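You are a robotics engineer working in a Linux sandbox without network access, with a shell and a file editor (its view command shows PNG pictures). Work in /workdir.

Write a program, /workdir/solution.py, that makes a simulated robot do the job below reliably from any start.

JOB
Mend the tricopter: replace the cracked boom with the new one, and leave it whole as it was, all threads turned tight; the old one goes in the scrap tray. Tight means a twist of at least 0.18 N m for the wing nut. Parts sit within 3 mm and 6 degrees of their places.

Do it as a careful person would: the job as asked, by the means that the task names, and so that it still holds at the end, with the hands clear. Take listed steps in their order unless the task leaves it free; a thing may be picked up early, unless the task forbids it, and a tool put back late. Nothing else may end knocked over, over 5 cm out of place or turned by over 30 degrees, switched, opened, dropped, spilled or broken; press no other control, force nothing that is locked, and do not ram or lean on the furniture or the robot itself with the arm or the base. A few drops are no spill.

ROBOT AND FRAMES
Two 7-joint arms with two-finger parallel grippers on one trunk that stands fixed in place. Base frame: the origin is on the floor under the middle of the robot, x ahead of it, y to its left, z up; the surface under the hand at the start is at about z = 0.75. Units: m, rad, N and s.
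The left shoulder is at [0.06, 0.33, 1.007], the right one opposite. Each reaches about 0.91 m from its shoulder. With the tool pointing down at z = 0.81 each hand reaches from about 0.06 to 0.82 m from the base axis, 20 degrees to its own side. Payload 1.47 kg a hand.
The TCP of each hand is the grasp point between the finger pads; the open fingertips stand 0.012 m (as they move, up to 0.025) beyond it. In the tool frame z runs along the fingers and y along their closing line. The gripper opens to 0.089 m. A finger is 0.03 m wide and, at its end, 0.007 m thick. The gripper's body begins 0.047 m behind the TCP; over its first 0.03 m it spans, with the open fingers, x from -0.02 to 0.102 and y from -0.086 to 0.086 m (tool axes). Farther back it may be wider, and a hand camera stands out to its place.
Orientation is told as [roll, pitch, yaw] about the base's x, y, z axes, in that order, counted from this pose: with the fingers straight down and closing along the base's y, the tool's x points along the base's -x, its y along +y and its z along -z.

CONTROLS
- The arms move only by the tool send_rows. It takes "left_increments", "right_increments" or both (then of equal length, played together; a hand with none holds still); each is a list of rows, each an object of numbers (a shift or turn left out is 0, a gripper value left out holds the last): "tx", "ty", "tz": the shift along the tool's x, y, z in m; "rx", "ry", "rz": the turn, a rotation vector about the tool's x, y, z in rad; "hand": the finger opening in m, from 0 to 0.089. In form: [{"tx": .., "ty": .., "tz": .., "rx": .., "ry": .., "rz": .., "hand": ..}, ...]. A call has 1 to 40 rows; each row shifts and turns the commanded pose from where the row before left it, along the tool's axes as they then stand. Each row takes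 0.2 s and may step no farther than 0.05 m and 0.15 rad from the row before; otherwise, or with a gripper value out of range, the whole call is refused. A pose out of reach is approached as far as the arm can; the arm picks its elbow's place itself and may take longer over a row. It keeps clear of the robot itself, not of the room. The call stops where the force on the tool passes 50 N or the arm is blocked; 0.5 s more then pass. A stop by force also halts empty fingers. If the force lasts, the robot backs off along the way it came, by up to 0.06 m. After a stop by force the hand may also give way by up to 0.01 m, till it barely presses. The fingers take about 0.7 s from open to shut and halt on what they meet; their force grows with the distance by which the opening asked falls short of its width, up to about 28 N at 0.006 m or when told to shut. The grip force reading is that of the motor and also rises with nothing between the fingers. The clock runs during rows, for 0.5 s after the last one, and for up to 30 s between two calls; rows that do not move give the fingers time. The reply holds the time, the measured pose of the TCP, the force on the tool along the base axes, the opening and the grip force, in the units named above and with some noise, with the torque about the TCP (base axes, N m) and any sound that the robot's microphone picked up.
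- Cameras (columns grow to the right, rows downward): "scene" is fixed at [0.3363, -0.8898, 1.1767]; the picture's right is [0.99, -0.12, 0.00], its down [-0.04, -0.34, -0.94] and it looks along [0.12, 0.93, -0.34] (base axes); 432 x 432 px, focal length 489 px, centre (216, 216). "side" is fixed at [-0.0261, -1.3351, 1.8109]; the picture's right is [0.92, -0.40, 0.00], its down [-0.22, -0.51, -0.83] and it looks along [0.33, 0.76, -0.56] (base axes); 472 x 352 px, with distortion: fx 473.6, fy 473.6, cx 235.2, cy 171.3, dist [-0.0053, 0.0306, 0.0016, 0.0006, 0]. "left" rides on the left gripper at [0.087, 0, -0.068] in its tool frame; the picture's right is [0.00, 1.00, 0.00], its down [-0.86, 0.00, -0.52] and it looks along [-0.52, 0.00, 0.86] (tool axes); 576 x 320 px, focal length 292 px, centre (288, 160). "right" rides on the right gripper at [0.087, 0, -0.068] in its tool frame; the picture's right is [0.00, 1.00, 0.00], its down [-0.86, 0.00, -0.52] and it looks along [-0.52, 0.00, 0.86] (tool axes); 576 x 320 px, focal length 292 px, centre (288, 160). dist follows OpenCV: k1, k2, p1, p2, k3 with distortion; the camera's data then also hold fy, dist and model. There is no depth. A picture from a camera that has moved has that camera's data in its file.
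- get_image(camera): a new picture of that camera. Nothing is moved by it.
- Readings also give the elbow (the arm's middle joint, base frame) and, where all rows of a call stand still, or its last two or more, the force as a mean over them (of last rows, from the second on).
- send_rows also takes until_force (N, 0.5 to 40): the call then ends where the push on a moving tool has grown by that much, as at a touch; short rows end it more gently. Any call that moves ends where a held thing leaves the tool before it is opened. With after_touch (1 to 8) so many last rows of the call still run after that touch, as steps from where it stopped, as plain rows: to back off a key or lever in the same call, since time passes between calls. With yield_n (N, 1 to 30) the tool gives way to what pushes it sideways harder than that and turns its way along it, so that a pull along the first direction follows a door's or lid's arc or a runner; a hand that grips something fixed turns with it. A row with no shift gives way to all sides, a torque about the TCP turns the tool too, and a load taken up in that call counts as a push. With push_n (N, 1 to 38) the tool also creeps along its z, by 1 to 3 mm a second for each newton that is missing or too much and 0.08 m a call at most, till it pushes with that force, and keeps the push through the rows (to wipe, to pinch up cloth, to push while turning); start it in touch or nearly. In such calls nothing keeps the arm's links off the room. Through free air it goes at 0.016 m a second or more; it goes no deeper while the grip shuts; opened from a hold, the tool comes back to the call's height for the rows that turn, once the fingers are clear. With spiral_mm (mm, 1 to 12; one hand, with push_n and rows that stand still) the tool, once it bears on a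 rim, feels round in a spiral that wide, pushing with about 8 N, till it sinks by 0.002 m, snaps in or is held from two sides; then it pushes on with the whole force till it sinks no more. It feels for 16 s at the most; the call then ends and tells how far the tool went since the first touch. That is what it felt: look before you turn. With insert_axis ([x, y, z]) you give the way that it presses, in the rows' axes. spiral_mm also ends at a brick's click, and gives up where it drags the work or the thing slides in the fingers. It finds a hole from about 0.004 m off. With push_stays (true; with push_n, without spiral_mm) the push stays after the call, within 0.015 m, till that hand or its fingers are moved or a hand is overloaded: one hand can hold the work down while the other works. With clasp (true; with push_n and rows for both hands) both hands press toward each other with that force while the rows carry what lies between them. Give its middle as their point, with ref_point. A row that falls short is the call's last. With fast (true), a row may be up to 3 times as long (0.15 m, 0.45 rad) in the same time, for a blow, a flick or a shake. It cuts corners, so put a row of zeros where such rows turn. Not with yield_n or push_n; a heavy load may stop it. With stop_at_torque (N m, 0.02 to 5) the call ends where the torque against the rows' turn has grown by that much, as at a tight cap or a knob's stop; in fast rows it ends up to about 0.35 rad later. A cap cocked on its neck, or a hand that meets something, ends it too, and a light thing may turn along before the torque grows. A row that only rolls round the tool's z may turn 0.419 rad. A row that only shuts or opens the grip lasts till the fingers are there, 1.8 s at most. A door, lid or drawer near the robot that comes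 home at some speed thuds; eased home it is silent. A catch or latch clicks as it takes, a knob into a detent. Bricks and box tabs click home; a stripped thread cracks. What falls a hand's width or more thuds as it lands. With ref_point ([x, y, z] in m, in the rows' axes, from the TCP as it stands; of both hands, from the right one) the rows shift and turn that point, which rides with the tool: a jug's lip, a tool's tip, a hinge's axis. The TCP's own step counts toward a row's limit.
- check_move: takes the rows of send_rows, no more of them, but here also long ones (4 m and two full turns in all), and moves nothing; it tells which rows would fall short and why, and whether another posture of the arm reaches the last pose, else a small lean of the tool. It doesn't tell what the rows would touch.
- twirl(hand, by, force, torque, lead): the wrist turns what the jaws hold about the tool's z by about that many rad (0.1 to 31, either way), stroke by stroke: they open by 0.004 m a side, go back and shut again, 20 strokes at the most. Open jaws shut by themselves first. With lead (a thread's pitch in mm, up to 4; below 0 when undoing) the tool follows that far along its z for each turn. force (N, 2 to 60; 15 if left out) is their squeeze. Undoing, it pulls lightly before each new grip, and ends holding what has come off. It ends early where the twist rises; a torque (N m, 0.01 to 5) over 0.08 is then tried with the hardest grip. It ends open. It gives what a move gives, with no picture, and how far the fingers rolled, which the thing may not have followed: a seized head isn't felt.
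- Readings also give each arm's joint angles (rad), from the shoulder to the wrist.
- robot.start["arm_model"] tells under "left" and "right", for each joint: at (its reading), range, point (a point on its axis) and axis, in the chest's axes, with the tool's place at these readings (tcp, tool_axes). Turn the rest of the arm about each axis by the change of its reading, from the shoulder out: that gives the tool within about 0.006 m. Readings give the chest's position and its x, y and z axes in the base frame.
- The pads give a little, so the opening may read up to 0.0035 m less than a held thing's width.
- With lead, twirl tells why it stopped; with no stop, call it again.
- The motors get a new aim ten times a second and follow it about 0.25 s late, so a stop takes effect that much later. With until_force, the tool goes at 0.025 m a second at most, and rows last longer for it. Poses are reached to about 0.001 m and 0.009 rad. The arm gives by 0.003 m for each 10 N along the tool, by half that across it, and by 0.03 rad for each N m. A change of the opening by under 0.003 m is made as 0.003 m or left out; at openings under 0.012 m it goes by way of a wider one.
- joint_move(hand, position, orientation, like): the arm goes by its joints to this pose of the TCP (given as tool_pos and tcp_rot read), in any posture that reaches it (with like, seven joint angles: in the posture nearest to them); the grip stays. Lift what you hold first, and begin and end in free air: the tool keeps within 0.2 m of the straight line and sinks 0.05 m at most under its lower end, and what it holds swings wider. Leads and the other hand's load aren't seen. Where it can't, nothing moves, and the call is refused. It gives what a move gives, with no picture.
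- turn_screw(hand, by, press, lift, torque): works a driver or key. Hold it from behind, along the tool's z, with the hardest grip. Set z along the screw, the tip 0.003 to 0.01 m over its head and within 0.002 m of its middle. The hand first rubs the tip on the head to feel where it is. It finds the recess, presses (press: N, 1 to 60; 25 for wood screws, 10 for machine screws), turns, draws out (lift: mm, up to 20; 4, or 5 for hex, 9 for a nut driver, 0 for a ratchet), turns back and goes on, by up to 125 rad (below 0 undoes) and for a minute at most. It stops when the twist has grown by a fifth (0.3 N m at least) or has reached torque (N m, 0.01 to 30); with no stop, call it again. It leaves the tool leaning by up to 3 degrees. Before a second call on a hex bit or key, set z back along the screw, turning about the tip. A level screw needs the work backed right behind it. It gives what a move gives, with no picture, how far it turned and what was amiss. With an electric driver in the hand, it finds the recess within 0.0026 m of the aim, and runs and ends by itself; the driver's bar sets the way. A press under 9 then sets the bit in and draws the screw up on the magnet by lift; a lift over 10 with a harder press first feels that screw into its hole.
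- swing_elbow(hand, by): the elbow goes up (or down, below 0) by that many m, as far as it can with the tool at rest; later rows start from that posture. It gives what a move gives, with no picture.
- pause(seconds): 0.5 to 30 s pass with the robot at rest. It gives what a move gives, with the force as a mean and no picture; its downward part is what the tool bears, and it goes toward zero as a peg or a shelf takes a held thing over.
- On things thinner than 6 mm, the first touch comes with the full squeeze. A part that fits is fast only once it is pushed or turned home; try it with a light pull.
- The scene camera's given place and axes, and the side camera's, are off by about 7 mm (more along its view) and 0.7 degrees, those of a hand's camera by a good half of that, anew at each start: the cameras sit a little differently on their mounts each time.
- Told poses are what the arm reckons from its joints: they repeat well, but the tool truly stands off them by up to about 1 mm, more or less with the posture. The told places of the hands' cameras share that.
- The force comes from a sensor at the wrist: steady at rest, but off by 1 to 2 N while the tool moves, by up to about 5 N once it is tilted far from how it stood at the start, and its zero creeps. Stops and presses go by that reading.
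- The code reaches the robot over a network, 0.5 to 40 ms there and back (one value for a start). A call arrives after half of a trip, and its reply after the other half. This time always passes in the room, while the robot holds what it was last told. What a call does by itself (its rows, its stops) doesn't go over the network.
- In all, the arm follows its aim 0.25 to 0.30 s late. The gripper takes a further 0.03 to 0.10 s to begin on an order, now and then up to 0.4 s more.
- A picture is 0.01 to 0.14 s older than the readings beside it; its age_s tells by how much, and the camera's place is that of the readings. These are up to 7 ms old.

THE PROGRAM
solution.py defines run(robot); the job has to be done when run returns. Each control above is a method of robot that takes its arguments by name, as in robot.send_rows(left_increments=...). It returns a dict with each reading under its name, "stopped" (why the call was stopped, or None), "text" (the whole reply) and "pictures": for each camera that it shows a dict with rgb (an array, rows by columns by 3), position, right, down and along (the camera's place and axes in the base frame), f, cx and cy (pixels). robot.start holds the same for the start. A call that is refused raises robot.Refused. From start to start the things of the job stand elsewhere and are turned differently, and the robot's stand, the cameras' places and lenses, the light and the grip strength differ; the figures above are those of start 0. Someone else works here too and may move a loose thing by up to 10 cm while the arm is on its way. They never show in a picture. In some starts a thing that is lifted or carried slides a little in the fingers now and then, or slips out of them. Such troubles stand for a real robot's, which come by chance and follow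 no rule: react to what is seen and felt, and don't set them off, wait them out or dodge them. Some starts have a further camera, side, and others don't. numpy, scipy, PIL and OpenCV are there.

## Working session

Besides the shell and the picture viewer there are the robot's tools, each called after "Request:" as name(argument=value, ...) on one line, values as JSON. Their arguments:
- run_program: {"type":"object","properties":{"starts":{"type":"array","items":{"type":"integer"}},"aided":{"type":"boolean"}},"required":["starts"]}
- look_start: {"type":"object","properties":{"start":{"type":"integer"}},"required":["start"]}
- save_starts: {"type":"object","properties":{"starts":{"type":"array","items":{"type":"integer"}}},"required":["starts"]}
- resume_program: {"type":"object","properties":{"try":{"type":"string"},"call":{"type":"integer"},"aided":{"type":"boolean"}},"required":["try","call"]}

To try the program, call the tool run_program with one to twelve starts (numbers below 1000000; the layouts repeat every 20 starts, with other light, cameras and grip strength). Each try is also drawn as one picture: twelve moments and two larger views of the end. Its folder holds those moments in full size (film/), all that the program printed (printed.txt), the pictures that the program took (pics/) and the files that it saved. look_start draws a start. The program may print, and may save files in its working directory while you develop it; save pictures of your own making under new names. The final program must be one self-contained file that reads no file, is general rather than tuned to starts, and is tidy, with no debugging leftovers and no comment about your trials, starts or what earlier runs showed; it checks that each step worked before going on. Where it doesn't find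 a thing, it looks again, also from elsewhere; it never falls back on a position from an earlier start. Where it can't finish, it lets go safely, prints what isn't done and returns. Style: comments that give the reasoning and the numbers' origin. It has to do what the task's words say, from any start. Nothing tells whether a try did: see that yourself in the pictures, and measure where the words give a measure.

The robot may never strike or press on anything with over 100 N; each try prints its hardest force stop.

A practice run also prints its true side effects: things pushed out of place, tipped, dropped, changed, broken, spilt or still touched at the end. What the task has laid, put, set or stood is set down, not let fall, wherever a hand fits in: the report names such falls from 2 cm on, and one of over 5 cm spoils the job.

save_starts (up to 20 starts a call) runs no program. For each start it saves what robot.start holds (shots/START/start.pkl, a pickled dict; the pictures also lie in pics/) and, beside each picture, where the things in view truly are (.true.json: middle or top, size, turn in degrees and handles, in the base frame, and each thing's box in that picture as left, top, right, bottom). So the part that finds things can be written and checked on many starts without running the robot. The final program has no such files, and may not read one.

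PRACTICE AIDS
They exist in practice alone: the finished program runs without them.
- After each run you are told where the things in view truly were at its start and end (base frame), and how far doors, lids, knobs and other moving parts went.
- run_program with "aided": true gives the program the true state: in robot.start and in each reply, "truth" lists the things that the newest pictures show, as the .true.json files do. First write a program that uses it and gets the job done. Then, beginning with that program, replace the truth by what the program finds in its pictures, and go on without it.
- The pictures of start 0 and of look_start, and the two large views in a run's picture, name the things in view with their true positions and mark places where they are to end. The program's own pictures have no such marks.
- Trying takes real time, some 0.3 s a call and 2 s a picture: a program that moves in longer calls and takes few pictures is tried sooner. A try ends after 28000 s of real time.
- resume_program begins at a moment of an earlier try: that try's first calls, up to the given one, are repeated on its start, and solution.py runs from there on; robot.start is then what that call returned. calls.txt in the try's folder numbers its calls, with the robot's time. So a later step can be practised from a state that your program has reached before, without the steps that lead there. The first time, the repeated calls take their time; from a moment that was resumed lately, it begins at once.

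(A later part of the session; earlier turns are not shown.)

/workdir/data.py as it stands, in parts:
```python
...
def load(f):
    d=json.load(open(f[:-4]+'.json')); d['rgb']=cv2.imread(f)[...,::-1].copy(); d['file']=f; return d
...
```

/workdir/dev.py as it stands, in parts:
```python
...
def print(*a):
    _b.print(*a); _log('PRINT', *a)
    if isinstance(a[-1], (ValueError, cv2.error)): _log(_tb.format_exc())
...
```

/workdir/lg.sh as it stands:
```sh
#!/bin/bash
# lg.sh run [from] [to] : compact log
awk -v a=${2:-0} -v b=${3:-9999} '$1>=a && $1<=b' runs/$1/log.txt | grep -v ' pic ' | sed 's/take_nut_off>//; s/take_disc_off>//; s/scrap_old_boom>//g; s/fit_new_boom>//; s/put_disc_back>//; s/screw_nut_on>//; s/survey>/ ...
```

Request:
run_program(starts=[24,35,36,37,29,32,15,21,23,25,26,28], aided=true)

```text
start 24: the program ran to its end; ended at 476 s after 314 calls; force stops 0; side effects: none; picture: runs/032_start24/film.png
truly, at the start (base frame, m): tricopter hub middle [0.543, -0.132, 0.769], turned -144.0 degrees; boom middle [0.673, -0.412, 0.774], turned 113.0 degrees; boom middle [0.608, -0.22, 0.774], turned -54.0 degrees; boom middle [0.593, -0.083, 0.774], turned 66.0 degrees; clamp disc middle [0.561, -0.156, 0.774], turned -144.0 degrees; wing nut middle [0.561, -0.156, 0.791], turned -144.0 degrees; cracked boom middle [0.482, -0.164, 0.774], turned -174.0 degrees; tri scrap top [0.525, 0.119, 0.754], turned -92.0 degrees; scrap tray middle [0.525, 0.119, 0.765], turned -92.0 degrees
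truly, at the end (base frame, m): tricopter hub middle [0.545, -0.134, 0.769], turned -143.0 degrees; boom middle [0.484, -0.168, 0.774], turned -173.0 degrees; boom middle [0.611, -0.221, 0.774], turned -53.0 degrees; boom middle [0.593, -0.084, 0.774], turned 68.0 degrees; clamp disc middle [0.563, -0.158, 0.774], turned -141.0 degrees; wing nut middle [0.563, -0.158, 0.791], turned -99.0 degrees; cracked boom middle [0.526, 0.117, 0.778], turned -91.0 degrees; tri scrap top [0.525, 0.119, 0.754], turned -92.0 degrees; receiver card middle [0.552, -0.735, 0.775], turned 180.0 degrees; receiver card middle [0.552, -0.773, 0.775], turned 180.0 degrees
Trying again: it slipped out of the fingers
The tricopter is mended.

start 35: the program ran to its end; ended at 468 s after 307 calls; force stops 0; side effects: none; picture: runs/032_start35/film.png
truly, at the start (base frame, m): tricopter hub middle [0.487, -0.14, 0.769], turned -29.0 degrees; boom middle [0.681, -0.014, 0.774], turned 31.0 degrees; boom middle [0.541, -0.045, 0.774], turned 61.0 degrees; boom middle [0.422, -0.115, 0.774], turned -179.0 degrees; clamp disc middle [0.502, -0.115, 0.774], turned -30.0 degrees; wing nut middle [0.502, -0.114, 0.791], turned -29.0 degrees; cracked boom middle [0.542, -0.183, 0.774], turned -59.0 degrees; tri scrap top [0.476, 0.176, 0.754], turned -119.0 degrees; scrap tray middle [0.476, 0.176, 0.765], turned -119.0 degrees
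truly, at the end (base frame, m): tricopter hub middle [0.489, -0.142, 0.769], turned -28.0 degrees; boom middle [0.546, -0.183, 0.774], turned -57.0 degrees; boom middle [0.54, -0.045, 0.774], turned 63.0 degrees; boom middle [0.424, -0.117, 0.774], turned -179.0 degrees; clamp disc middle [0.503, -0.116, 0.774], turned -28.0 degrees; wing nut middle [0.503, -0.116, 0.791], turned 90.0 degrees; cracked boom middle [0.476, 0.176, 0.778], turned -119.0 degrees; tri scrap top [0.476, 0.176, 0.754], turned -119.0 degrees; receiver card middle [0.552, -0.585, 0.775], turned 180.0 degrees; receiver card middle [0.552, -0.623, 0.775], turned 180.0 degrees; receiver card middle [0.552, -0.661, 0.775], turned 180.0 degrees; card holder middle [0.552, -0.665, 0.757], turned -90.0 degrees; timer cover middle [0.649, -0.645, 0.769], turned -87.0 degrees
The tricopter is mended.

start 36: the program ran to its end; ended at 490 s after 325 calls; force stops 0; side effects: none; picture: runs/032_start36/film.png
truly, at the start (base frame, m): tricopter hub middle [0.539, -0.01, 0.769], turned -120.0 degrees; boom middle [0.399, -0.321, 0.774], turned -20.0 degrees; boom middle [0.633, -0.064, 0.774], turned -30.0 degrees; boom middle [0.564, 0.055, 0.774], turned 90.0 degrees; clamp disc middle [0.564, -0.024, 0.774], turned -120.0 degrees; wing nut middle [0.564, -0.024, 0.791], turned -120.0 degrees; cracked boom middle [0.496, -0.064, 0.774], turned -150.0 degrees; tri scrap top [0.56, 0.266, 0.754], turned -98.0 degrees; scrap tray middle [0.56, 0.266, 0.765], turned -98.0 degrees
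truly, at the end (base frame, m): tricopter hub middle [0.538, -0.012, 0.769], turned -119.0 degrees; boom middle [0.495, -0.067, 0.774], turned -149.0 degrees; boom middle [0.632, -0.065, 0.774], turned -29.0 degrees; boom middle [0.562, 0.053, 0.774], turned 91.0 degrees; clamp disc middle [0.563, -0.026, 0.774], turned -116.0 degrees; wing nut middle [0.564, -0.026, 0.791], turned -87.0 degrees; cracked boom middle [0.56, 0.264, 0.778], turned -98.0 degrees; tri scrap top [0.56, 0.266, 0.754], turned -98.0 degrees; receiver card middle [0.602, -0.635, 0.775], turned 180.0 degrees; receiver card middle [0.602, -0.673, 0.775], turned 180.0 degrees; receiver card middle [0.602, -0.711, 0.775], turned 180.0 degrees
The tricopter is mended.

start 37: the program ran to its end; ended at 565 s after 387 calls; force stops 0; side effects: none; picture: runs/032_start37/film.png
truly, at the start (base frame, m): tricopter hub middle [0.481, -0.093, 0.769], turned -65.0 degrees; boom middle [0.662, -0.209, 0.774], turned 45.0 degrees; boom middle [0.58, -0.047, 0.774], turned 25.0 degrees; boom middle [0.443, -0.035, 0.774], turned 145.0 degrees; clamp disc middle [0.508, -0.081, 0.774], turned -65.0 degrees; wing nut middle [0.508, -0.081, 0.791], turned -65.0 degrees; cracked boom middle [0.501, -0.16, 0.774], turned -95.0 degrees; tri scrap top [0.581, 0.153, 0.754], turned -33.0 degrees; scrap tray middle [0.581, 0.153, 0.765], turned -33.0 degrees; receiver card middle [0.552, -0.585, 0.775], turned 180.0 degrees; receiver card middle [0.552, -0.623, 0.775], turned 180.0 degrees
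truly, at the end (base frame, m): tricopter hub middle [0.483, -0.092, 0.769], turned -65.0 degrees; boom middle [0.504, -0.159, 0.774], turned -94.0 degrees; boom middle [0.581, -0.046, 0.774], turned 25.0 degrees; boom middle [0.443, -0.035, 0.774], turned 147.0 degrees; clamp disc middle [0.509, -0.08, 0.774], turned -63.0 degrees; wing nut middle [0.51, -0.08, 0.791], turned 89.0 degrees; cracked boom middle [0.576, 0.145, 0.778], turned 147.0 degrees; tri scrap top [0.581, 0.154, 0.754], turned -33.0 degrees; receiver card middle [0.552, -0.585, 0.775], turned 180.0 degrees; receiver card middle [0.552, -0.623, 0.775], turned 180.0 degrees; receiver card middle [0.552, -0.661, 0.775], turned 180.0 degrees; card holder middle [0.552, -0.665, 0.757], turned -90.0 degrees; timer cover middle [0.649, -0.645, 0.769], turned -87.0 degrees
Trying again: the right hand cannot reach there
Trying again: the right hand cannot reach there
Trying again: it slipped out of the fingers
The tricopter is mended.

start 29: the program ran to its end; ended at 487 s after 339 calls; force stops 0; side effects: none; picture: runs/032_start29/film.png
truly, at the start (base frame, m): tricopter hub middle [0.449, -0.025, 0.769], turned -33.0 degrees; boom middle [0.699, -0.203, 0.774], turned -5.0 degrees; boom middle [0.509, 0.066, 0.774], turned 57.0 degrees; boom middle [0.386, 0.004, 0.774], turned 177.0 degrees; clamp disc middle [0.465, 0.0, 0.774], turned -33.0 degrees; wing nut middle [0.465, 0.0, 0.791], turned -33.0 degrees; cracked boom middle [0.501, -0.071, 0.774], turned -63.0 degrees; tri scrap top [0.67, 0.256, 0.754], turned -60.0 degrees; scrap tray middle [0.67, 0.256, 0.765], turned -60.0 degrees
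truly, at the end (base frame, m): tricopter hub middle [0.451, -0.023, 0.769], turned -33.0 degrees; boom middle [0.504, -0.069, 0.774], turned -62.0 degrees; boom middle [0.51, 0.068, 0.774], turned 58.0 degrees; boom middle [0.388, 0.005, 0.774], turned 177.0 degrees; clamp disc middle [0.467, 0.001, 0.774], turned -33.0 degrees; wing nut middle [0.467, 0.001, 0.791], turned 103.0 degrees; cracked boom middle [0.672, 0.252, 0.778], turned 120.0 degrees; tri scrap top [0.67, 0.255, 0.754], turned -60.0 degrees; receiver card middle [0.602, -0.635, 0.775], turned 180.0 degrees; receiver card middle [0.602, -0.673, 0.775], turned 180.0 degrees; receiver card middle [0.602, -0.711, 0.775], turned 180.0 degrees
The tricopter is mended.

start 32: the program ran to its end; ended at 470 s after 313 calls; force stops 0; side effects: none; picture: runs/032_start32/film.png
truly, at the start (base frame, m): tricopter hub middle [0.578, -0.093, 0.769], turned -28.0 degrees; boom middle [0.379, -0.285, 0.774], turned -21.0 degrees; boom middle [0.629, 0.003, 0.774], turned 62.0 degrees; boom middle [0.512, -0.07, 0.774], turned -178.0 degrees; clamp disc middle [0.592, -0.067, 0.774], turned -28.0 degrees; wing nut middle [0.592, -0.067, 0.791], turned -28.0 degrees; cracked boom middle [0.634, -0.134, 0.774], turned -58.0 degrees; tri scrap top [0.453, 0.18, 0.754], turned -95.0 degrees; scrap tray middle [0.453, 0.18, 0.765], turned -95.0 degrees
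truly, at the end (base frame, m): tricopter hub middle [0.577, -0.089, 0.769], turned -27.0 degrees; boom middle [0.634, -0.129, 0.774], turned -55.0 degrees; boom middle [0.627, 0.007, 0.774], turned 61.0 degrees; boom middle [0.511, -0.068, 0.774], turned -176.0 degrees; clamp disc middle [0.59, -0.063, 0.774], turned -32.0 degrees; wing nut middle [0.59, -0.063, 0.791], turned 90.0 degrees; cracked boom middle [0.454, 0.181, 0.778], turned -94.0 degrees; tri scrap top [0.453, 0.18, 0.754], turned -95.0 degrees; receiver card middle [0.552, -0.685, 0.775], turned 180.0 degrees; receiver card middle [0.552, -0.723, 0.775], turned 180.0 degrees; receiver card middle [0.552, -0.761, 0.775], turned 180.0 degrees
The tricopter is mended.

start 15: the program ran to its end; ended at 452 s after 318 calls; force stops 0; side effects: none; picture: runs/032_start15/film.png
truly, at the start (base frame, m): tricopter hub middle [0.487, -0.14, 0.769], turned -29.0 degrees; boom middle [0.681, -0.014, 0.774], turned 31.0 degrees; boom middle [0.541, -0.045, 0.774], turned 61.0 degrees; boom middle [0.422, -0.115, 0.774], turned -179.0 degrees; clamp disc middle [0.502, -0.115, 0.774], turned -30.0 degrees; wing nut middle [0.502, -0.114, 0.791], turned -29.0 degrees; cracked boom middle [0.542, -0.183, 0.774], turned -59.0 degrees; tri scrap top [0.476, 0.176, 0.754], turned -119.0 degrees; scrap tray middle [0.476, 0.176, 0.765], turned -119.0 degrees
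truly, at the end (base frame, m): tricopter hub middle [0.491, -0.142, 0.769], turned -29.0 degrees; boom middle [0.547, -0.184, 0.774], turned -58.0 degrees; boom middle [0.542, -0.046, 0.774], turned 63.0 degrees; boom middle [0.426, -0.118, 0.774], turned -179.0 degrees; clamp disc middle [0.505, -0.116, 0.774], turned -24.0 degrees; wing nut middle [0.505, -0.116, 0.791], turned 92.0 degrees; cracked boom middle [0.476, 0.176, 0.778], turned -119.0 degrees; tri scrap top [0.476, 0.176, 0.754], turned -119.0 degrees; receiver card middle [0.552, -0.585, 0.775], turned 180.0 degrees; receiver card middle [0.552, -0.623, 0.775], turned 180.0 degrees; receiver card middle [0.552, -0.661, 0.775], turned 180.0 degrees; card holder middle [0.552, -0.665, 0.757], turned -90.0 degrees; timer cover middle [0.649, -0.645, 0.769], turned -87.0 degrees
The tricopter is mended.

start 21: the program ran to its end; ended at 496 s after 326 calls; force stops 0; side effects: none; picture: runs/032_start21/film.png
truly, at the start (base frame, m): tricopter hub middle [0.65, -0.199, 0.769], turned -99.0 degrees; boom middle [0.684, -0.387, 0.774], turned -161.0 degrees; boom middle [0.757, -0.216, 0.774], turned -9.0 degrees; boom middle [0.651, -0.129, 0.774], turned 111.0 degrees; clamp disc middle [0.679, -0.203, 0.774], turned -99.0 degrees; wing nut middle [0.679, -0.203, 0.791], turned -99.0 degrees; cracked boom middle [0.629, -0.265, 0.774], turned -129.0 degrees; tri scrap top [0.68, 0.148, 0.754], turned -101.0 degrees
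truly, at the end (base frame, m): tricopter hub middle [0.648, -0.199, 0.769], turned -99.0 degrees; boom middle [0.628, -0.266, 0.774], turned -126.0 degrees; boom middle [0.755, -0.215, 0.774], turned -8.0 degrees; boom middle [0.648, -0.129, 0.774], turned 111.0 degrees; clamp disc middle [0.676, -0.203, 0.774], turned -98.0 degrees; wing nut middle [0.677, -0.203, 0.791], turned -109.0 degrees; cracked boom middle [0.683, 0.153, 0.778], turned 79.0 degrees; tri scrap top [0.68, 0.148, 0.754], turned -101.0 degrees
The tricopter is mended.

start 23: the program ran to its end; ended at 392 s after 258 calls; force stops 0; side effects: none; picture: runs/032_start23/film.png
truly, at the start (base frame, m): tricopter hub middle [0.51, -0.155, 0.769], turned -102.0 degrees; boom middle [0.641, -0.018, 0.774], turned 154.0 degrees; boom middle [0.616, -0.177, 0.774], turned -12.0 degrees; boom middle [0.514, -0.086, 0.774], turned 108.0 degrees; clamp disc middle [0.539, -0.161, 0.774], turned -102.0 degrees; wing nut middle [0.539, -0.161, 0.791], turned -102.0 degrees; cracked boom middle [0.486, -0.22, 0.774], turned -132.0 degrees; tri scrap top [0.732, 0.245, 0.754], turned -112.0 degrees; receiver card middle [0.602, -0.635, 0.775], turned 180.0 degrees; scrap tray middle [0.732, 0.245, 0.765], turned -112.0 degrees
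truly, at the end (base frame, m): tricopter hub middle [0.509, -0.153, 0.769], turned -100.0 degrees; boom middle [0.487, -0.219, 0.774], turned -130.0 degrees; boom middle [0.616, -0.174, 0.774], turned -12.0 degrees; boom middle [0.512, -0.084, 0.774], turned 109.0 degrees; clamp disc middle [0.538, -0.158, 0.774], turned -160.0 degrees; wing nut middle [0.595, -0.344, 0.758], turned 134.0 degrees; cracked boom middle [0.731, 0.239, 0.778], turned -111.0 degrees; tri scrap top [0.733, 0.245, 0.754], turned -112.0 degrees
Trying again: it slipped out of the fingers
Trying again: the fingers closed on 32 mm instead of 35
Trying again: the fingers closed on 27 mm instead of 35
Not done: screw the wing nut tight; check the tricopter

start 25: the program ran to its end; ended at 513 s after 344 calls; force stops 0; side effects: none; picture: runs/032_start25/film.png
truly, at the start (base frame, m): tricopter hub middle [0.428, -0.039, 0.769], turned -90.0 degrees; boom middle [0.591, -0.405, 0.774], turned -139.0 degrees; boom middle [0.537, -0.039, 0.774], turned 0.0 degrees; boom middle [0.417, 0.03, 0.774], turned 120.0 degrees; clamp disc middle [0.457, -0.039, 0.774], turned -90.0 degrees; wing nut middle [0.457, -0.039, 0.791], turned -90.0 degrees; cracked boom middle [0.417, -0.108, 0.774], turned -120.0 degrees; tri scrap top [0.617, 0.16, 0.754], turned 137.0 degrees; scrap tray middle [0.617, 0.16, 0.765], turned 137.0 degrees
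truly, at the end (base frame, m): tricopter hub middle [0.424, -0.039, 0.769], turned -88.0 degrees; boom middle [0.417, -0.109, 0.774], turned -117.0 degrees; boom middle [0.533, -0.037, 0.774], turned 1.0 degrees; boom middle [0.413, 0.03, 0.774], turned 120.0 degrees; clamp disc middle [0.454, -0.038, 0.774], turned -88.0 degrees; wing nut middle [0.454, -0.038, 0.791], turned -95.0 degrees; cracked boom middle [0.614, 0.159, 0.778], turned 137.0 degrees; tri scrap top [0.616, 0.16, 0.754], turned 137.0 degrees; receiver card middle [0.602, -0.635, 0.775], turned 180.0 degrees; receiver card middle [0.602, -0.673, 0.775], turned 180.0 degrees; receiver card middle [0.602, -0.711, 0.775], turned 180.0 degrees
The tricopter is mended.

start 26: the program ran to its end; ended at 482 s after 316 calls; force stops 0; side effects: none; picture: runs/032_start26/film.png
truly, at the start (base frame, m): tricopter hub middle [0.563, -0.224, 0.769], turned -142.0 degrees; boom middle [0.695, -0.467, 0.774], turned 128.0 degrees; boom middle [0.629, -0.31, 0.774], turned -52.0 degrees; boom middle [0.611, -0.174, 0.774], turned 68.0 degrees; clamp disc middle [0.581, -0.247, 0.774], turned -142.0 degrees; wing nut middle [0.581, -0.247, 0.791], turned -142.0 degrees; cracked boom middle [0.502, -0.258, 0.774], turned -172.0 degrees; tri scrap top [0.485, 0.076, 0.754], turned -126.0 degrees; scrap tray middle [0.485, 0.076, 0.765], turned -126.0 degrees
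truly, at the end (base frame, m): tricopter hub middle [0.563, -0.227, 0.769], turned -142.0 degrees; boom middle [0.503, -0.263, 0.774], turned -171.0 degrees; boom middle [0.631, -0.313, 0.774], turned -51.0 degrees; boom middle [0.611, -0.176, 0.774], turned 69.0 degrees; clamp disc middle [0.582, -0.25, 0.774], turned -141.0 degrees; wing nut middle [0.582, -0.25, 0.791], turned -110.0 degrees; cracked boom middle [0.486, 0.075, 0.778], turned -127.0 degrees; tri scrap top [0.485, 0.076, 0.754], turned -126.0 degrees
The tricopter is mended.

start 28: the program ran to its end; ended at 482 s after 313 calls; force stops 0; side effects: none; picture: runs/032_start28/film.png
truly, at the start (base frame, m): tricopter hub middle [0.553, -0.086, 0.769], turned -63.0 degrees; boom middle [0.555, -0.423, 0.774], turned 5.0 degrees; boom middle [0.65, -0.036, 0.774], turned 27.0 degrees; boom middle [0.512, -0.03, 0.774], turned 147.0 degrees; clamp disc middle [0.579, -0.073, 0.774], turned -63.0 degrees; wing nut middle [0.579, -0.073, 0.791], turned -63.0 degrees; cracked boom middle [0.576, -0.152, 0.774], turned -93.0 degrees; tri scrap top [0.646, 0.136, 0.754], turned -90.0 degrees; scrap tray middle [0.646, 0.136, 0.765], turned -90.0 degrees
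truly, at the end (base frame, m): tricopter hub middle [0.553, -0.088, 0.769], turned -62.0 degrees; boom middle [0.577, -0.153, 0.774], turned -91.0 degrees; boom middle [0.649, -0.037, 0.774], turned 28.0 degrees; boom middle [0.512, -0.031, 0.774], turned 146.0 degrees; clamp disc middle [0.578, -0.074, 0.774], turned -62.0 degrees; wing nut middle [0.579, -0.074, 0.791], turned 83.0 degrees; cracked boom middle [0.643, 0.13, 0.778], turned 91.0 degrees; tri scrap top [0.646, 0.136, 0.754], turned -90.0 degrees
The tricopter is mended.
```

```bash
cd /workdir; grep -n PRINT runs/032_start23/log.txt | cut -c1-120; n=$(grep slipped runs/032_start23/log.txt | head -1 | awk '{print $1}'); W=165 ./lg.sh 032_start23 $((n-5)) 300
```

```text
242:226   348 PRINT Trying again: it slipped out of the fingers
259:243   371 PRINT Trying again: the fingers closed on 32 mm instead of 35
269:253   384 PRINT Trying again: the fingers closed on 27 mm instead of 35
272:257   389 PRINT Not done: screw the wing nut tight; check the tricopter
221 341 r start_nut>fetch>reach_for 2 p [0.5797,-0.3738,0.8281] y 3.058 q7 -0.03 F [-0.1,-0.1,-0.1] T 0.02 g 0.0297 
222 342 r start_nut>fetch>reach_for 1 p [0.5808,-0.3737,0.8291] y 3.058 q7 -0.03 F [-0.2,-0.5,-0.2] T 0.01 g 0.0297 
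223 345 r start_nut>fetch>reach_for 10 p [0.5809,-0.3741,0.7878] y 3.058 q7 -0.038 F [-0.3,-0.4,-0.4] T 0.0 g 0.0297 
224 345 spy wing nut (([ 0.5805,-0.374 , 0.7504]),175.2,(1.0)) err [0.5 0. ] 0.2 tilt 0 z [0.75,0.771]
225 346 r start_nut>fetch 1 p [0.5809,-0.3741,0.7879] y 3.058 q7 -0.038 F [-0.3,-0.35,-0.22] T 0.01 g 0.004 
225 346 inside wing nut [ 0.4404 0. -37.4576] -2.1256291811346667e-17
226 348 r start_nut>lift 8 p [0.5809,-0.3745,0.8421] y 3.058 q7 -0.028 F [-0.3,-0.1,-0.3] T 0.01 g 0.0 STOP stopped in row 8 (right hand): the held 
226 348 PRINT Trying again: it slipped out of the fingers
228 350 r recover 1 p [0.581,-0.3745,0.8421] y 3.058 q7 -0.03 F [-0.23,-0.11,-0.36] T 0.01 g 0.03 
229 351 r recover 3 p [0.5812,-0.3747,0.8858] y 3.058 q7 -0.023 F [-0.1,-0.4,-0.4] T 0.01 g 0.03 
231 353 r start_nut>fetch>reach_for 1 p [0.5817,-0.375,0.8562] y 3.058 q7 -0.026 F [-0.1,0.0,0.1] T 0.01 g 0.03 
232 353 spy wing nut None truth [ 0.595 -0.35 0.758] tilt 90 z [0.745,0.771]
233 354 r start_nut>fetch>reach_for>sight>search>around 2 p [0.5807,-0.3743,0.8752] y 3.058 q7 -0.023 F [-0.3,-0.3,-0.4] T 0.01 g 0.03 
234 358 r start_nut>fetch>reach_for>sight>search>around 17 p [0.5876,-0.3825,0.9509] y -0.879 q7 -2.339 F [-0.4,-0.1,-0.6] T 0.0 g 0.0799 
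237 359 spy wing nut (([ 0.5849,-0.355 , 0.7584]),-57.7,(0.0)) err [-10.1 -5. ] 2.3 tilt 90 z [0.745,0.771]
238 362 r start_nut>fetch>reach_for 13 p [0.5985,-0.346,0.8551] y -2.578 q7 -0.604 F [-0.2,-0.5,-0.4] T 0.01 g 0.0479 
240 363 spy wing nut (([ 0.5867,-0.3563, 0.7634]),-56.4,(-0.51)) err [-8.3 -6.3] 3.6 tilt 90 z [0.745,0.771]
241 365 r start_nut>fetch>reach_for 2 p [0.5986,-0.3487,0.8288] y -2.555 q7 -0.627 F [-0.2,-0.3,0.0] T 0.01 g 0.0479 
242 368 r start_nut>fetch>reach_for 12 p [0.5986,-0.3484,0.7771] y -2.555 q7 -0.627 F [-0.3,-0.5,-0.3] T 0.01 g 0.0479 
243 371 r start_nut>fetch 1 p [0.6002,-0.3486,0.7808] y -2.55 q7 -0.642 F [-0.78,-0.63,5.76] T 0.01 g 0.032 STOP stopped in row 1 (right hand): the held 
243 371 PRINT Trying again: the fingers closed on 32 mm instead of 35
245 373 r recover 1 p [0.6003,-0.349,0.7819] y -2.552 q7 -0.641 F [-0.32,-0.61,-0.21] T 0.0 g 0.0363 
246 375 r recover 6 p [0.5998,-0.3489,0.8844] y -2.552 q7 -0.635 F [-0.6,-0.4,-0.5] T 0.0 g 0.0363 
248 377 r start_nut>fetch>reach_for 1 p [0.5981,-0.3485,0.8545] y -2.55 q7 -0.635 F [-0.3,-0.3,-0.4] T 0.01 g 0.0475 
249 377 spy wing nut (([ 0.5857,-0.353 , 0.7634]),-56.4,(-0.51)) err [-9.3 -6. ] -3.4 tilt 90 z [0.745,0.771]
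250 378 r start_nut>fetch>reach_for 2 p [0.5973,-0.3453,0.8282] y -2.55 q7 -0.63 F [-0.2,-0.6,-0.4] T 0.01 g 0.0475 
251 379 r start_nut>fetch>reach_for 1 p [0.5974,-0.3455,0.8282] y -2.559 q7 -0.613 F [-0.2,-0.6,-0.1] T 0.01 g 0.0475 
252 382 r start_nut>fetch>reach_for 12 p [0.5968,-0.3454,0.777] y -2.559 q7 -0.613 F [-0.4,-0.3,-0.2] T 0.01 g 0.0475 
253 384 r start_nut>fetch 1 p [0.5997,-0.3464,0.7817] y -2.562 q7 -0.607 F [-0.47,-0.8,5.87] T -0.02 g 0.0267 
253 384 PRINT Trying again: the fingers closed on 27 mm instead of 35
255 386 r recover 1 p [0.5992,-0.3459,0.7818] y -2.562 q7 -0.611 F [0.0,-0.32,-0.08] T 0.0 g 0.0399 
256 388 r recover 6 p [0.5979,-0.3447,0.8822] y -2.562 q7 -0.606 F [-0.3,-0.5,0.0] T 0.01 g 0.0399 
257 389 PRINT Not done: screw the wing nut tight; check the tricopter
258 392 r joint finish>withdraw [0.3412,-0.4835,1.0506] E [-0.0358,-0.2839,1.2849] [-0.46 -0.54 -0.03 2.3 -0.01 1.38 -0.59] 
```

```bash
cd /workdir && grep PRINT runs/032_start37/log.txt | cut -c1-120; n=$(grep "cannot reach" runs/032_start37/log.txt | head -1 | awk '{print $1}'); W=175 ./lg.sh 032_start37 $((n-22)) $((n+6)); grep -h "nut rise" runs/032*/log.txt | awk '{printf "%.4f ", $5}'
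```

```text
148   226 PRINT Trying again: the right hand cannot reach there
165   237 PRINT Trying again: the right hand cannot reach there
205   297 PRINT Trying again: it slipped out of the fingers
386   562 PRINT The tricopter is mended.
126 203 r set_down 1 p [0.5816,0.1409,0.7827] y 2.569 q7 1.251 F [0.19,0.55,0.54] T 0.0 g 0.036 
127 205 r across_tray 7 p [0.5813,0.1405,0.8754] y 2.569 q7 1.262 F [0.3,0.7,0.3] T 0.01 g 0.036 
128 208 r across_tray 12 p [0.5636,0.1277,0.875] y -2.147 q7 -0.216 F [0.3,0.3,0.1] T -0.01 g 0.036 
130 209 spy tray (([0.58 ,0.1538,0.7499]),-33.1,(1.0)) err [-1. -0.2] -0.1 tilt 0 z [0.75,0.78]
131 211 r fetch>reach_for 4 p [0.5994,-0.0099,0.8744] y -2.15 q7 -0.417 F [0.2,0.4,0.3] T -0.01 g 0.036 
133 212 check every row is in reach
134 218 r fetch>reach_for 21 p [0.5997,-0.0106,0.875] y 0.777 q7 -3.058 F [0.1,0.3,0.1] T -0.02 g 0.036 
136 218 check every row is in reach
137 220 r fetch>reach_for 6 p [0.6505,-0.215,0.8543] y 0.768 q7 -3.061 F [0.3,0.4,0.1] T -0.01 g 0.036 
139 221 spy new boom (([ 0.6189,-0.2501, 0.7499]),44.6,(1.0)) err [-1.7 0.2] -0.4 tilt 0 z [0.749,0.798]
140 221 check right hand would fall short: row 1 (row 1: joint 7 at its end (1 is at the shoulder); short by 0.009 m and 0.017 rad; another posture of the arm reach
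141 222 r fetch>reach_for 2 p [0.6508,-0.2135,0.8545] y 0.77 q7 -3.061 F [0.3,0.7,0.1] T 0.0 g 0.036 
143 223 check right hand would fall short: row 1 (row 1: joint 7 at its end (1 is at the shoulder); short by 0.021 m and 0.017 rad; another posture of the arm reach
144 224 r fetch>reach_for 2 p [0.6515,-0.2154,0.8472] y 0.761 q7 -3.056 F [0.4,0.2,0.2] T -0.02 g 0.036 
146 224 check right hand would fall short: row 1 (row 1: joint 7 at its end (1 is at the shoulder); short by 0.017 m and 0.017 rad; another posture of the arm reach
147 225 r fetch>reach_for 1 p [0.6518,-0.2149,0.8453] y 0.761 q7 -3.056 F [-0.2,0.4,0.1] T -0.01 g 0.036 
148 226 PRINT Trying again: the right hand cannot reach there
150 228 r recover 1 p [0.6517,-0.2151,0.8452] y 0.761 q7 -3.056 F [0.16,0.38,0.11] T -0.01 g 0.048 
151 228 check right hand would fall short: row 1 (row 1: joint 7 at its end (1 is at the shoulder); short by 0.018 m and 0.0 rad; another posture of the arm reaches
152 229 r recover 2 p [0.6517,-0.2166,0.8679] y 0.761 q7 -3.061 F [0.4,0.6,0.1] T 0.0 g 0.048 
154 230 check every row is in reach
0.0000 0.0004 0.0000 0.0000 0.0000 0.0000 0.0000 0.0000 0.0000 0.0000 0.0000 0.0000 0.0000 0.0000 0.0000 0.0000 0.0000 0.0005 0.0000 0.0005 0.0000 0.0000 0.0000 0.0003 
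```

```bash
cd /workdir && W=190 ./lg.sh 032_start37 154 235; grep -B12 "inside new boom" runs/032_start{15,35,29}/log.txt | grep -E "check|reach_for" | cut -c1-140
```

```text
154 230 check every row is in reach
155 231 r recover 1 p [0.6515,-0.2146,0.8851] y 0.761 q7 -3.061 F [0.0,0.4,0.3] T 0.0 g 0.048 
157 232 check right hand would fall short: row 1 (row 1: joint 7 at its end (1 is at the shoulder); short by 0.015 m and 0.0 rad; another posture of the arm reaches
158 233 r fetch>reach_for 2 p [0.6515,-0.2164,0.8995] y 0.752 q7 -3.058 F [0.1,0.3,0.3] T 0.0 g 0.048 
160 234 check right hand would fall short: row 1 (row 1: joint 7 at its end (1 is at the shoulder); short by 0.011 m and 0.017 rad; another posture of the arm reach
161 234 r fetch>reach_for 1 p [0.6518,-0.2162,0.9035] y 0.752 q7 -3.06 F [0.1,0.2,0.0] T -0.01 g 0.048 
163 235 check right hand would fall short: row 1 (row 1: joint 7 at its end (1 is at the shoulder); short by 0.008 m and 0.017 rad; another posture of the arm reach
164 236 r fetch>reach_for 1 p [0.6517,-0.2163,0.907] y 0.752 q7 -3.061 F [0.1,0.2,0.0] T 0.0 g 0.048 
165 237 PRINT Trying again: the right hand cannot reach there
168 245 r joint fetch>reach_for [0.6555,-0.2147,0.9158] E [0.234,-0.2242,1.224] [ 0.71 0.61 -0.7 1.49 0.42 1.19 2.31] 
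169 246 r fetch>reach_for 2 p [0.6552,-0.2144,0.8538] y 0.78 q7 2.283 F [0.1,0.6,0.3] T 0.0 g 0.036 
170 246 spy new boom (([ 0.6195,-0.2502, 0.7499]),44.8,(1.0)) err [-1.1 0.2] -0.2 tilt 0 z [0.749,0.798]
171 247 r fetch>reach_for 2 p [0.6551,-0.2141,0.8268] y 0.78 q7 2.271 F [0.0,0.4,-0.1] T 0.01 g 0.036 
172 248 r fetch>reach_for 1 p [0.656,-0.2147,0.8284] y 0.78 q7 2.264 F [0.3,0.2,0.1] T 0.0 g 0.036 
173 251 r fetch>reach_for 11 p [0.6562,-0.2147,0.7796] y 0.78 q7 2.238 F [0.4,0.2,0.2] T -0.01 g 0.036 
174 251 spy new boom (([ 0.6201,-0.2498, 0.7499]),44.6,(1.0)) err [-0.6 0.6] -0.4 tilt 0 z [0.749,0.798]
175 252 r fetch>reach_for 1 p [0.6564,-0.213,0.7787] y 0.78 q7 2.239 F [0.3,0.4,-0.1] T -0.01 g 0.036 
176 253 r fetch 1 p [0.6563,-0.2131,0.7785] y 0.78 q7 2.241 F [0.12,0.36,0.02] T 0.0 g 0.012 
176 253 inside new boom [-51.6061 0. -28.4566] -5.898059818321144e-17
177 255 r lift 8 p [0.6564,-0.2132,0.8344] y 0.78 q7 2.274 F [0.4,0.4,-0.6] T -0.01 g 0.012 
178 257 r over_hub 7 p [0.5097,-0.1449,0.8344] y 0.78 q7 2.524 F [0.4,0.8,-0.4] T 0.01 g 0.012 
180 264 r over_hub 28 p [0.5096,-0.1449,0.8344] y -1.634 q7 -1.112 F [0.2,0.0,-0.3] T -0.01 g 0.012 
182 265 r over_hub 1 p [0.5058,-0.1426,0.8342] y -1.632 q7 -1.107 F [0.2,0.3,-0.4] T -0.01 g 0.012 
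183 265 hub [ 0.5094 -0.0827 0.7499] -94.2 err [-0.4 0.2] -0.2 tilt 0 z [0.75,0.788]
184 266 r fit_new_boom 1 p [0.5037,-0.1549,0.834] y -1.642 q7 -1.122 F [0.1,0.5,-0.3] T -0.01 g 0.012 
185 268 r fit_new_boom 7 p [0.504,-0.1556,0.7982] y -1.642 q7 -1.121 F [0.0,0.3,-0.4] T -0.01 g 0.012 
186 273 r fit_new_boom 23 p [0.504,-0.1548,0.7787] y -1.641 q7 -1.114 F [0.1,0.7,0.1] T 0.0 g 0.012 STOP stopped in row 21 (right hand): the forc
187 274 r fit_new_boom 1 p [0.504,-0.1548,0.7787] y -1.641 q7 -1.114 F [0.16,0.61,0.05] T 0.01 g 0.036 
188 276 r rivet_misses>over_hub 6 p [0.5032,-0.155,0.8552] y -1.641 q7 -1.121 F [0.2,0.3,0.0] T -0.01 g 0.036 
189 278 r rivet_misses>over_hub 7 p [0.5094,-0.0829,0.8547] y -0.742 q7 -1.841 F [0.4,0.6,0.3] T 0.0 g 0.036 
191 279 hub [ 0.5091 -0.0815 0.7499] -93.9 err [-0.6 0.5] 0.1 tilt 0 z [0.75,0.788]
192 282 r rivet_misses>over_hub 13 p [0.5086,-0.0813,0.8546] y -2.538 q7 -0.101 F [0.3,0.5,0.2] T 0.01 g 0.036 
194 283 hub [ 0.5094 -0.0817 0.7499] -93.7 err [-0.3 0.2] 0.3 tilt 0 z [0.75,0.788]
194 283 rivet miss [[-0.6,-0.5,-0.2],[-0.0,-1.0,-0.2],[-0.4,-1.3,-0.6]]
195 284 r fetch>reach_for 6 p [0.335,0.0807,0.8546] y -2.163 q7 0.056 F [0.4,0.1,-0.2] T -0.01 g 0.0748 
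197 285 spy clamp disc (([0.3348,0.0807,0.7499]),146.6,(1.0)) err [-0.2 -0.3] -0.4 tilt 0 z [0.75,0.762]
198 286 r fetch>reach_for 2 p [0.3349,0.0806,0.8265] y -2.163 q7 0.066 F [0.4,0.4,0.2] T -0.01 g 0.0748 
199 287 r fetch>reach_for 1 p [0.3347,0.0804,0.8292] y -2.163 q7 0.065 F [0.2,0.3,-0.1] T 0.0 g 0.0748 
200 290 r fetch>reach_for 12 p [0.3347,0.0811,0.7753] y -2.163 q7 0.075 F [0.2,0.5,0.3] T 0.0 g 0.0748 
201 290 spy clamp disc (([0.3346,0.08 ,0.7499]),26.8,(1.0)) err [-0.4 -1. ] -0.2 tilt 0 z [0.75,0.762]
202 291 r fetch>reach_for 1 p [0.3343,0.0794,0.7752] y -2.161 q7 0.061 F [0.3,0.3,0.3] T 0.0 g 0.0748 
203 292 r fetch 1 p [0.3344,0.0795,0.7754] y -2.152 q7 0.052 F [0.2,0.43,0.32] T 0.0 g 0.0548 
203 292 inside clamp disc [ -0.5237 0. -25.459 ] 2.6194681370929036
204 294 r lift 8 p [0.3345,0.0797,0.8308] y -2.154 q7 0.031 F [0.5,0.6,0.3] T 0.0 g 0.0548 
205 297 r over_hub 10 p [0.5095,-0.082,0.83] y -2.677 q7 0.017 F [0.0,0.4,0.0] T 0.0 g 0.044 STOP stopped in row 10 (right hand): the held
205 297 PRINT Trying again: it slipped out of the fingers
207 299 r recover 1 p [0.5095,-0.0817,0.8301] y -2.677 q7 0.019 F [0.16,0.33,0.07] T 0.0 g 0.056 
208 300 r recover 3 p [0.5088,-0.0825,0.8852] y -2.677 q7 0.024 F [0.0,0.6,-0.4] T 0.0 g 0.056 
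210 302 r fetch>reach_for 1 p [0.5091,-0.0826,0.8548] y -2.637 q7 -0.009 F [0.2,0.3,0.1] T 0.0 g 0.0748 
211 302 spy clamp disc (([ 0.4988,-0.0869, 0.7499]),-61.6,(1.0)) err [-11.2 -3.9] 0.4 tilt 0 z [0.768,0.78]
212 303 r fetch>reach_for 2 p [0.4991,-0.0882,0.8282] y -2.637 q7 -0.009 F [0.0,0.4,0.1] T 0.0 g 0.0748 
213 304 r fetch>reach_for 1 p [0.4991,-0.0867,0.8281] y -2.637 q7 -0.005 F [0.3,0.5,0.1] T 0.0 g 0.0748 
214 307 r fetch>reach_for 12 p [0.4989,-0.0861,0.7847] y -2.637 q7 -0.005 F [0.3,0.1,1.5] T 0.01 g 0.0752 STOP stopped in row 11 (right hand): the forc
215 308 r fetch>reach_for 5 p [0.4986,-0.0862,0.8549] y -2.637 q7 -0.002 F [0.1,0.2,0.2] T 0.0 g 0.0748 
216 310 r fetch>reach_for 1 p [0.4979,-0.0867,0.8549] y -2.637 q7 -0.002 F [0.2,0.5,0.0] T 0.0 g 0.0748 
217 310 spy clamp disc (([ 0.5016,-0.0885, 0.7499]),118.1,(1.0)) err [-8.4 -6.5] 0.1 tilt 0 z [0.768,0.78]
218 311 r fetch>reach_for 2 p [0.5015,-0.0884,0.8274] y -2.637 q7 -0.009 F [0.4,0.7,0.2] T 0.0 g 0.0748 
219 314 r fetch>reach_for 12 p [0.5011,-0.0882,0.7846] y -2.637 q7 -0.009 F [-0.1,0.3,0.9] T 0.02 g 0.0748 STOP stopped in row 11 (right hand): the forc
220 315 r fetch>reach_for>around 7 p [0.5007,-0.088,0.8752] y -2.637 q7 -0.003 F [0.0,0.5,0.0] T 0.0 g 0.0748 
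221 319 r fetch>reach_for>around 17 p [0.5105,-0.0914,0.95] y -0.289 q7 -2.339 F [0.0,0.3,0.0] T 0.0 g 0.08 
224 323 r fetch>reach_for>around 12 p [0.4989,-0.0977,0.9498] y -1.848 q7 -0.794 F [-0.3,0.7,-0.1] T -0.01 g 0.08 
227 327 r fetch>reach_for>around 12 p [0.4917,-0.0851,0.95] y 2.838 q7 0.827 F [0.0,0.2,0.0] T 0.0 g 0.08 
230 331 r fetch>reach_for>around 12 p [0.5041,-0.0784,0.9494] y 1.292 q7 2.37 F [0.1,0.5,0.0] T -0.01 g 0.08 
233 336 r fetch>reach_for>rescue 17 p [0.5202,-0.0745,0.8549] y -2.62 q7 0.04 F [0.2,0.6,0.2] T 0.0 g 0.0728 
235 338 r fetch>reach_for>rescue 1 p [0.5204,-0.0761,0.855] y -2.613 q7 0.017 F [-0.2,0.2,0.1] T -0.01 g 0.0728 
runs/032_start15/log.txt-142   218 r fit_new_boom>fetch>reach_for 16 p [0.6785, -0.0225, 0.8548] y 0.541 q7 2.927 F [0.6, -0.4, 0.6] T 0.02 
runs/032_start15/log.txt-144   219 pic fit_new_boom>fetch>reach_for>sight
runs/032_start15/log.txt-145   219 check every row is in reach
runs/032_start15/log.txt-146   220 r fit_new_boom>fetch>reach_for 2 p [0.6743, -0.0162, 0.8277] y 0.536 q7 3.037 F [0.5, -0.3, 0.8] T 0.0 g 
runs/032_start15/log.txt-147   221 r fit_new_boom>fetch>reach_for 1 p [0.6743, -0.0177, 0.8275] y 0.534 q7 3.035 F [0.5, -0.3, 0.7] T 0.0 g 
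runs/032_start15/log.txt-148   224 r fit_new_boom>fetch>reach_for 11 p [0.6748, -0.0172, 0.7787] y 0.543 q7 3.037 F [0.5, -0.6, 0.5] T 0.01 
runs/032_start15/log.txt-149   224 pic fit_new_boom>fetch>reach_for
runs/032_start15/log.txt-150   224 check every row is in reach
runs/032_start15/log.txt-151   224 r fit_new_boom>fetch>reach_for 1 p [0.6736, -0.0169, 0.7792] y 0.534 q7 3.047 F [0.4, -0.7, 0.3] T 0.02 g
runs/032_start35/log.txt-154   242 check every row is in reach
runs/032_start35/log.txt-155   246 r fit_new_boom>fetch>reach_for 16 p [0.6766, -0.0172, 0.8554] y 0.517 q7 2.964 F [-0.1, -0.5, 0.0] T -0.0
runs/032_start35/log.txt-157   247 pic fit_new_boom>fetch>reach_for>sight
runs/032_start35/log.txt-158   247 check every row is in reach
runs/032_start35/log.txt-159   248 r fit_new_boom>fetch>reach_for 2 p [0.6742, -0.0178, 0.828] y 0.527 q7 2.946 F [0.1, -0.4, -0.2] T -0.02 
runs/032_start35/log.txt-160   251 r fit_new_boom>fetch>reach_for 11 p [0.6744, -0.017, 0.7788] y 0.527 q7 2.937 F [0.4, -0.6, 0.4] T -0.02 
runs/032_start35/log.txt-161   251 pic fit_new_boom>fetch>reach_for
runs/032_start35/log.txt-162   251 check every row is in reach
runs/032_start35/log.txt-163   252 r fit_new_boom>fetch>reach_for 1 p [0.675, -0.0187, 0.7801] y 0.527 q7 2.936 F [0.0, -0.5, -0.1] T -0.02 
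runs/032_start29/log.txt-182   257 check every row is in reach
runs/032_start29/log.txt-183   261 r fit_new_boom>fetch>reach_for 16 p [0.619, -0.1991, 0.8562] y 0.031 q7 -2.791 F [-0.1, -0.1, 0.2] T 0.0 
runs/032_start29/log.txt-185   262 pic fit_new_boom>fetch>reach_for>sight
runs/032_start29/log.txt-186   262 check every row is in reach
runs/032_start29/log.txt-187   263 r fit_new_boom>fetch>reach_for 2 p [0.6184, -0.1997, 0.8288] y 0.028 q7 -2.773 F [0.0, -0.2, 0.0] T 0.0 g
runs/032_start29/log.txt-188   264 r fit_new_boom>fetch>reach_for 1 p [0.6182, -0.1997, 0.8287] y 0.019 q7 -2.77 F [0.0, -0.3, -0.2] T 0.0 g
runs/032_start29/log.txt-189   267 r fit_new_boom>fetch>reach_for 11 p [0.619, -0.1999, 0.7793] y 0.019 q7 -2.742 F [-0.1, -0.3, -0.2] T 0.0
runs/032_start29/log.txt-190   267 pic fit_new_boom>fetch>reach_for
```

```bash
cd /workdir && cat > a20.py <<'EOF'
import json,sys,glob
for d in sys.argv[1:]:
    rec=json.load(open(f'runs/{d}/rec.json')); last=None; out=[]
    for r in rec:
        t={x['name']:x for x in r['truth']}
        if 'clamp disc' in t and 'tricopter hub' in t and t['clamp disc']['foot_top_z'][0]>0.76:
            v=round((t['clamp disc']['yaw']-t['tricopter hub']['yaw']+30)%60-30)
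            if v!=last: out.append(f"{r['n']}:{r['tag'].split('>')[0][:8]}:{v}"); last=v
    print(d,' '.join(out))
EOF
python3 a20.py $(cd runs; ls -d 032_*); grep -A22 "inside clamp disc" runs/032_start15/log.txt | tail -23 | cut -c1-170 | sed 's/put_disc_back>//'
```

```text
032_start15 11:survey:-1 44:take_nut:0 187:put_disc:1 221:screw_nu:4 299:inspect:5
032_start21 11:survey:0 95:take_nut:-1 222:screw_nu:0 312:inspect:1
032_start23 11:survey:0
032_start24 11:survey:0 106:take_nut:1 193:put_disc:0 200:put_disc:1 245:screw_nu:2
032_start25 11:survey:0 197:put_disc:1 239:screw_nu:0
032_start26 11:survey:0 93:take_nut:-1 185:put_disc:0 235:screw_nu:1
032_start28 11:survey:0 245:screw_nu:1 299:inspect:0
032_start29 11:survey:0 220:put_disc:-1 227:put_disc:0 248:screw_nu:-1 281:screw_nu:0
032_start32 11:survey:0 73:take_nut:-1 95:take_nut:0 193:put_disc:1 200:put_disc:-6 299:inspect:-5
032_start35 11:survey:-1 70:take_nut:0 81:take_nut:1 93:take_nut:-1 200:put_disc:0 229:screw_nu:1 293:inspect:0
032_start36 11:survey:0 61:take_nut:-1 83:take_nut:0 114:take_nut:1 199:put_disc:0 225:screw_nu:4 235:screw_nu:3 270:screw_nu:4 311:inspect:3
032_start37 11:survey:0 93:take_nut:1 211:put_disc:2 258:put_disc:0 295:screw_nu:1 373:inspect:2
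183   266   inside clamp disc [  0.2249   0.     -24.9578] 0.5102398820482291
184   269 r lift 8 p [0.6392, -0.31, 0.8313] y -3.103 q7 0.066 F [0.2, -0.8, 0.0] T 0.0 g 0.0559 
185   271 r over_hub 10 p [0.5009, -0.1149, 0.8303] y -3.079 q7 0.476 F [0.1, -0.6, -0.3] T 0.0 g 0.0559 
187   272 pic over_hub
188   272 pic over_hub
189   272 pic over_hub
189   272   hub [ 0.5012 -0.1144  0.75  ] -58.2 err [0.2 0.3] -0.2 tilt 0 z [0.75, 0.788]
190   273 r put_disc_back 3 p [0.5011, -0.1142, 0.8178] y -3.077 q7 0.483 F [0.1, -0.9, -0.1] T 0.02 g 0.0559 
191   279 r put_disc_back 29 p [0.5015, -0.1141, 0.793] y -3.077 q7 0.503 F [0.1, -0.6, 1.0] T 0.01 g 0.0559 STOP stopped in row 27 (right hand): the forc
192   280 r put_disc_back 1 p [0.5014, -0.1141, 0.793] y -3.077 q7 0.503 F [-0.02, -0.76, 0.77] T 0.01 g 0.0744 
193   282 r over_hub 5 p [0.5009, -0.1147, 0.8549] y -3.077 q7 0.459 F [-0.2, -0.6, 0.4] T 0.01 g 0.0744 
194   283 r over_hub 1 p [0.5009, -0.1146, 0.8547] y -3.077 q7 0.459 F [-0.18, -0.76, 0.33] T 0.01 g 0.0744 
195   283 pic over_hub
196   283 pic over_hub
197   283 pic over_hub
197   283   hub [ 0.5013 -0.1144  0.75  ] -58.1 err [0.3 0.3] -0.1 tilt 0 z [0.75, 0.788]
197   283   spy clamp disc (array([ 0.5016, -0.1142,  0.768 ]), 93.0, np.float64(1.0)) err [-0.4  0.8] 0.0 tilt 0 z [0.768, 0.78]
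198   285 r screw_nut_on>start_nut>fetch>reach_for 6 p [0.5305, -0.332, 0.8542] y -3.117 q7 -0.017 F [0.2, -0.6, 0.5] T 0.01 g 0.03 
200   286 pic screw_nut_on>start_nut>fetch>reach_for>sight
201   286 pic screw_nut_on>start_nut>fetch>reach_for>sight
202   286 pic screw_nut_on>start_nut>fetch>reach_for>sight
202   286   spy wing nut (array([ 0.5315, -0.3313,  0.75  ]), -179.7, np.float64(1.0)) err [0.5 0.7] 0.3 tilt 0 z [0.75, 0.771]
203   287 r screw_nut_on>start_nut>fetch>reach_for 2 p [0.5308, -0.3319, 0.8273] y -3.138 q7 0.014 F [-0.1, -1.0, 0.3] T 0.0 g 0.03 
```

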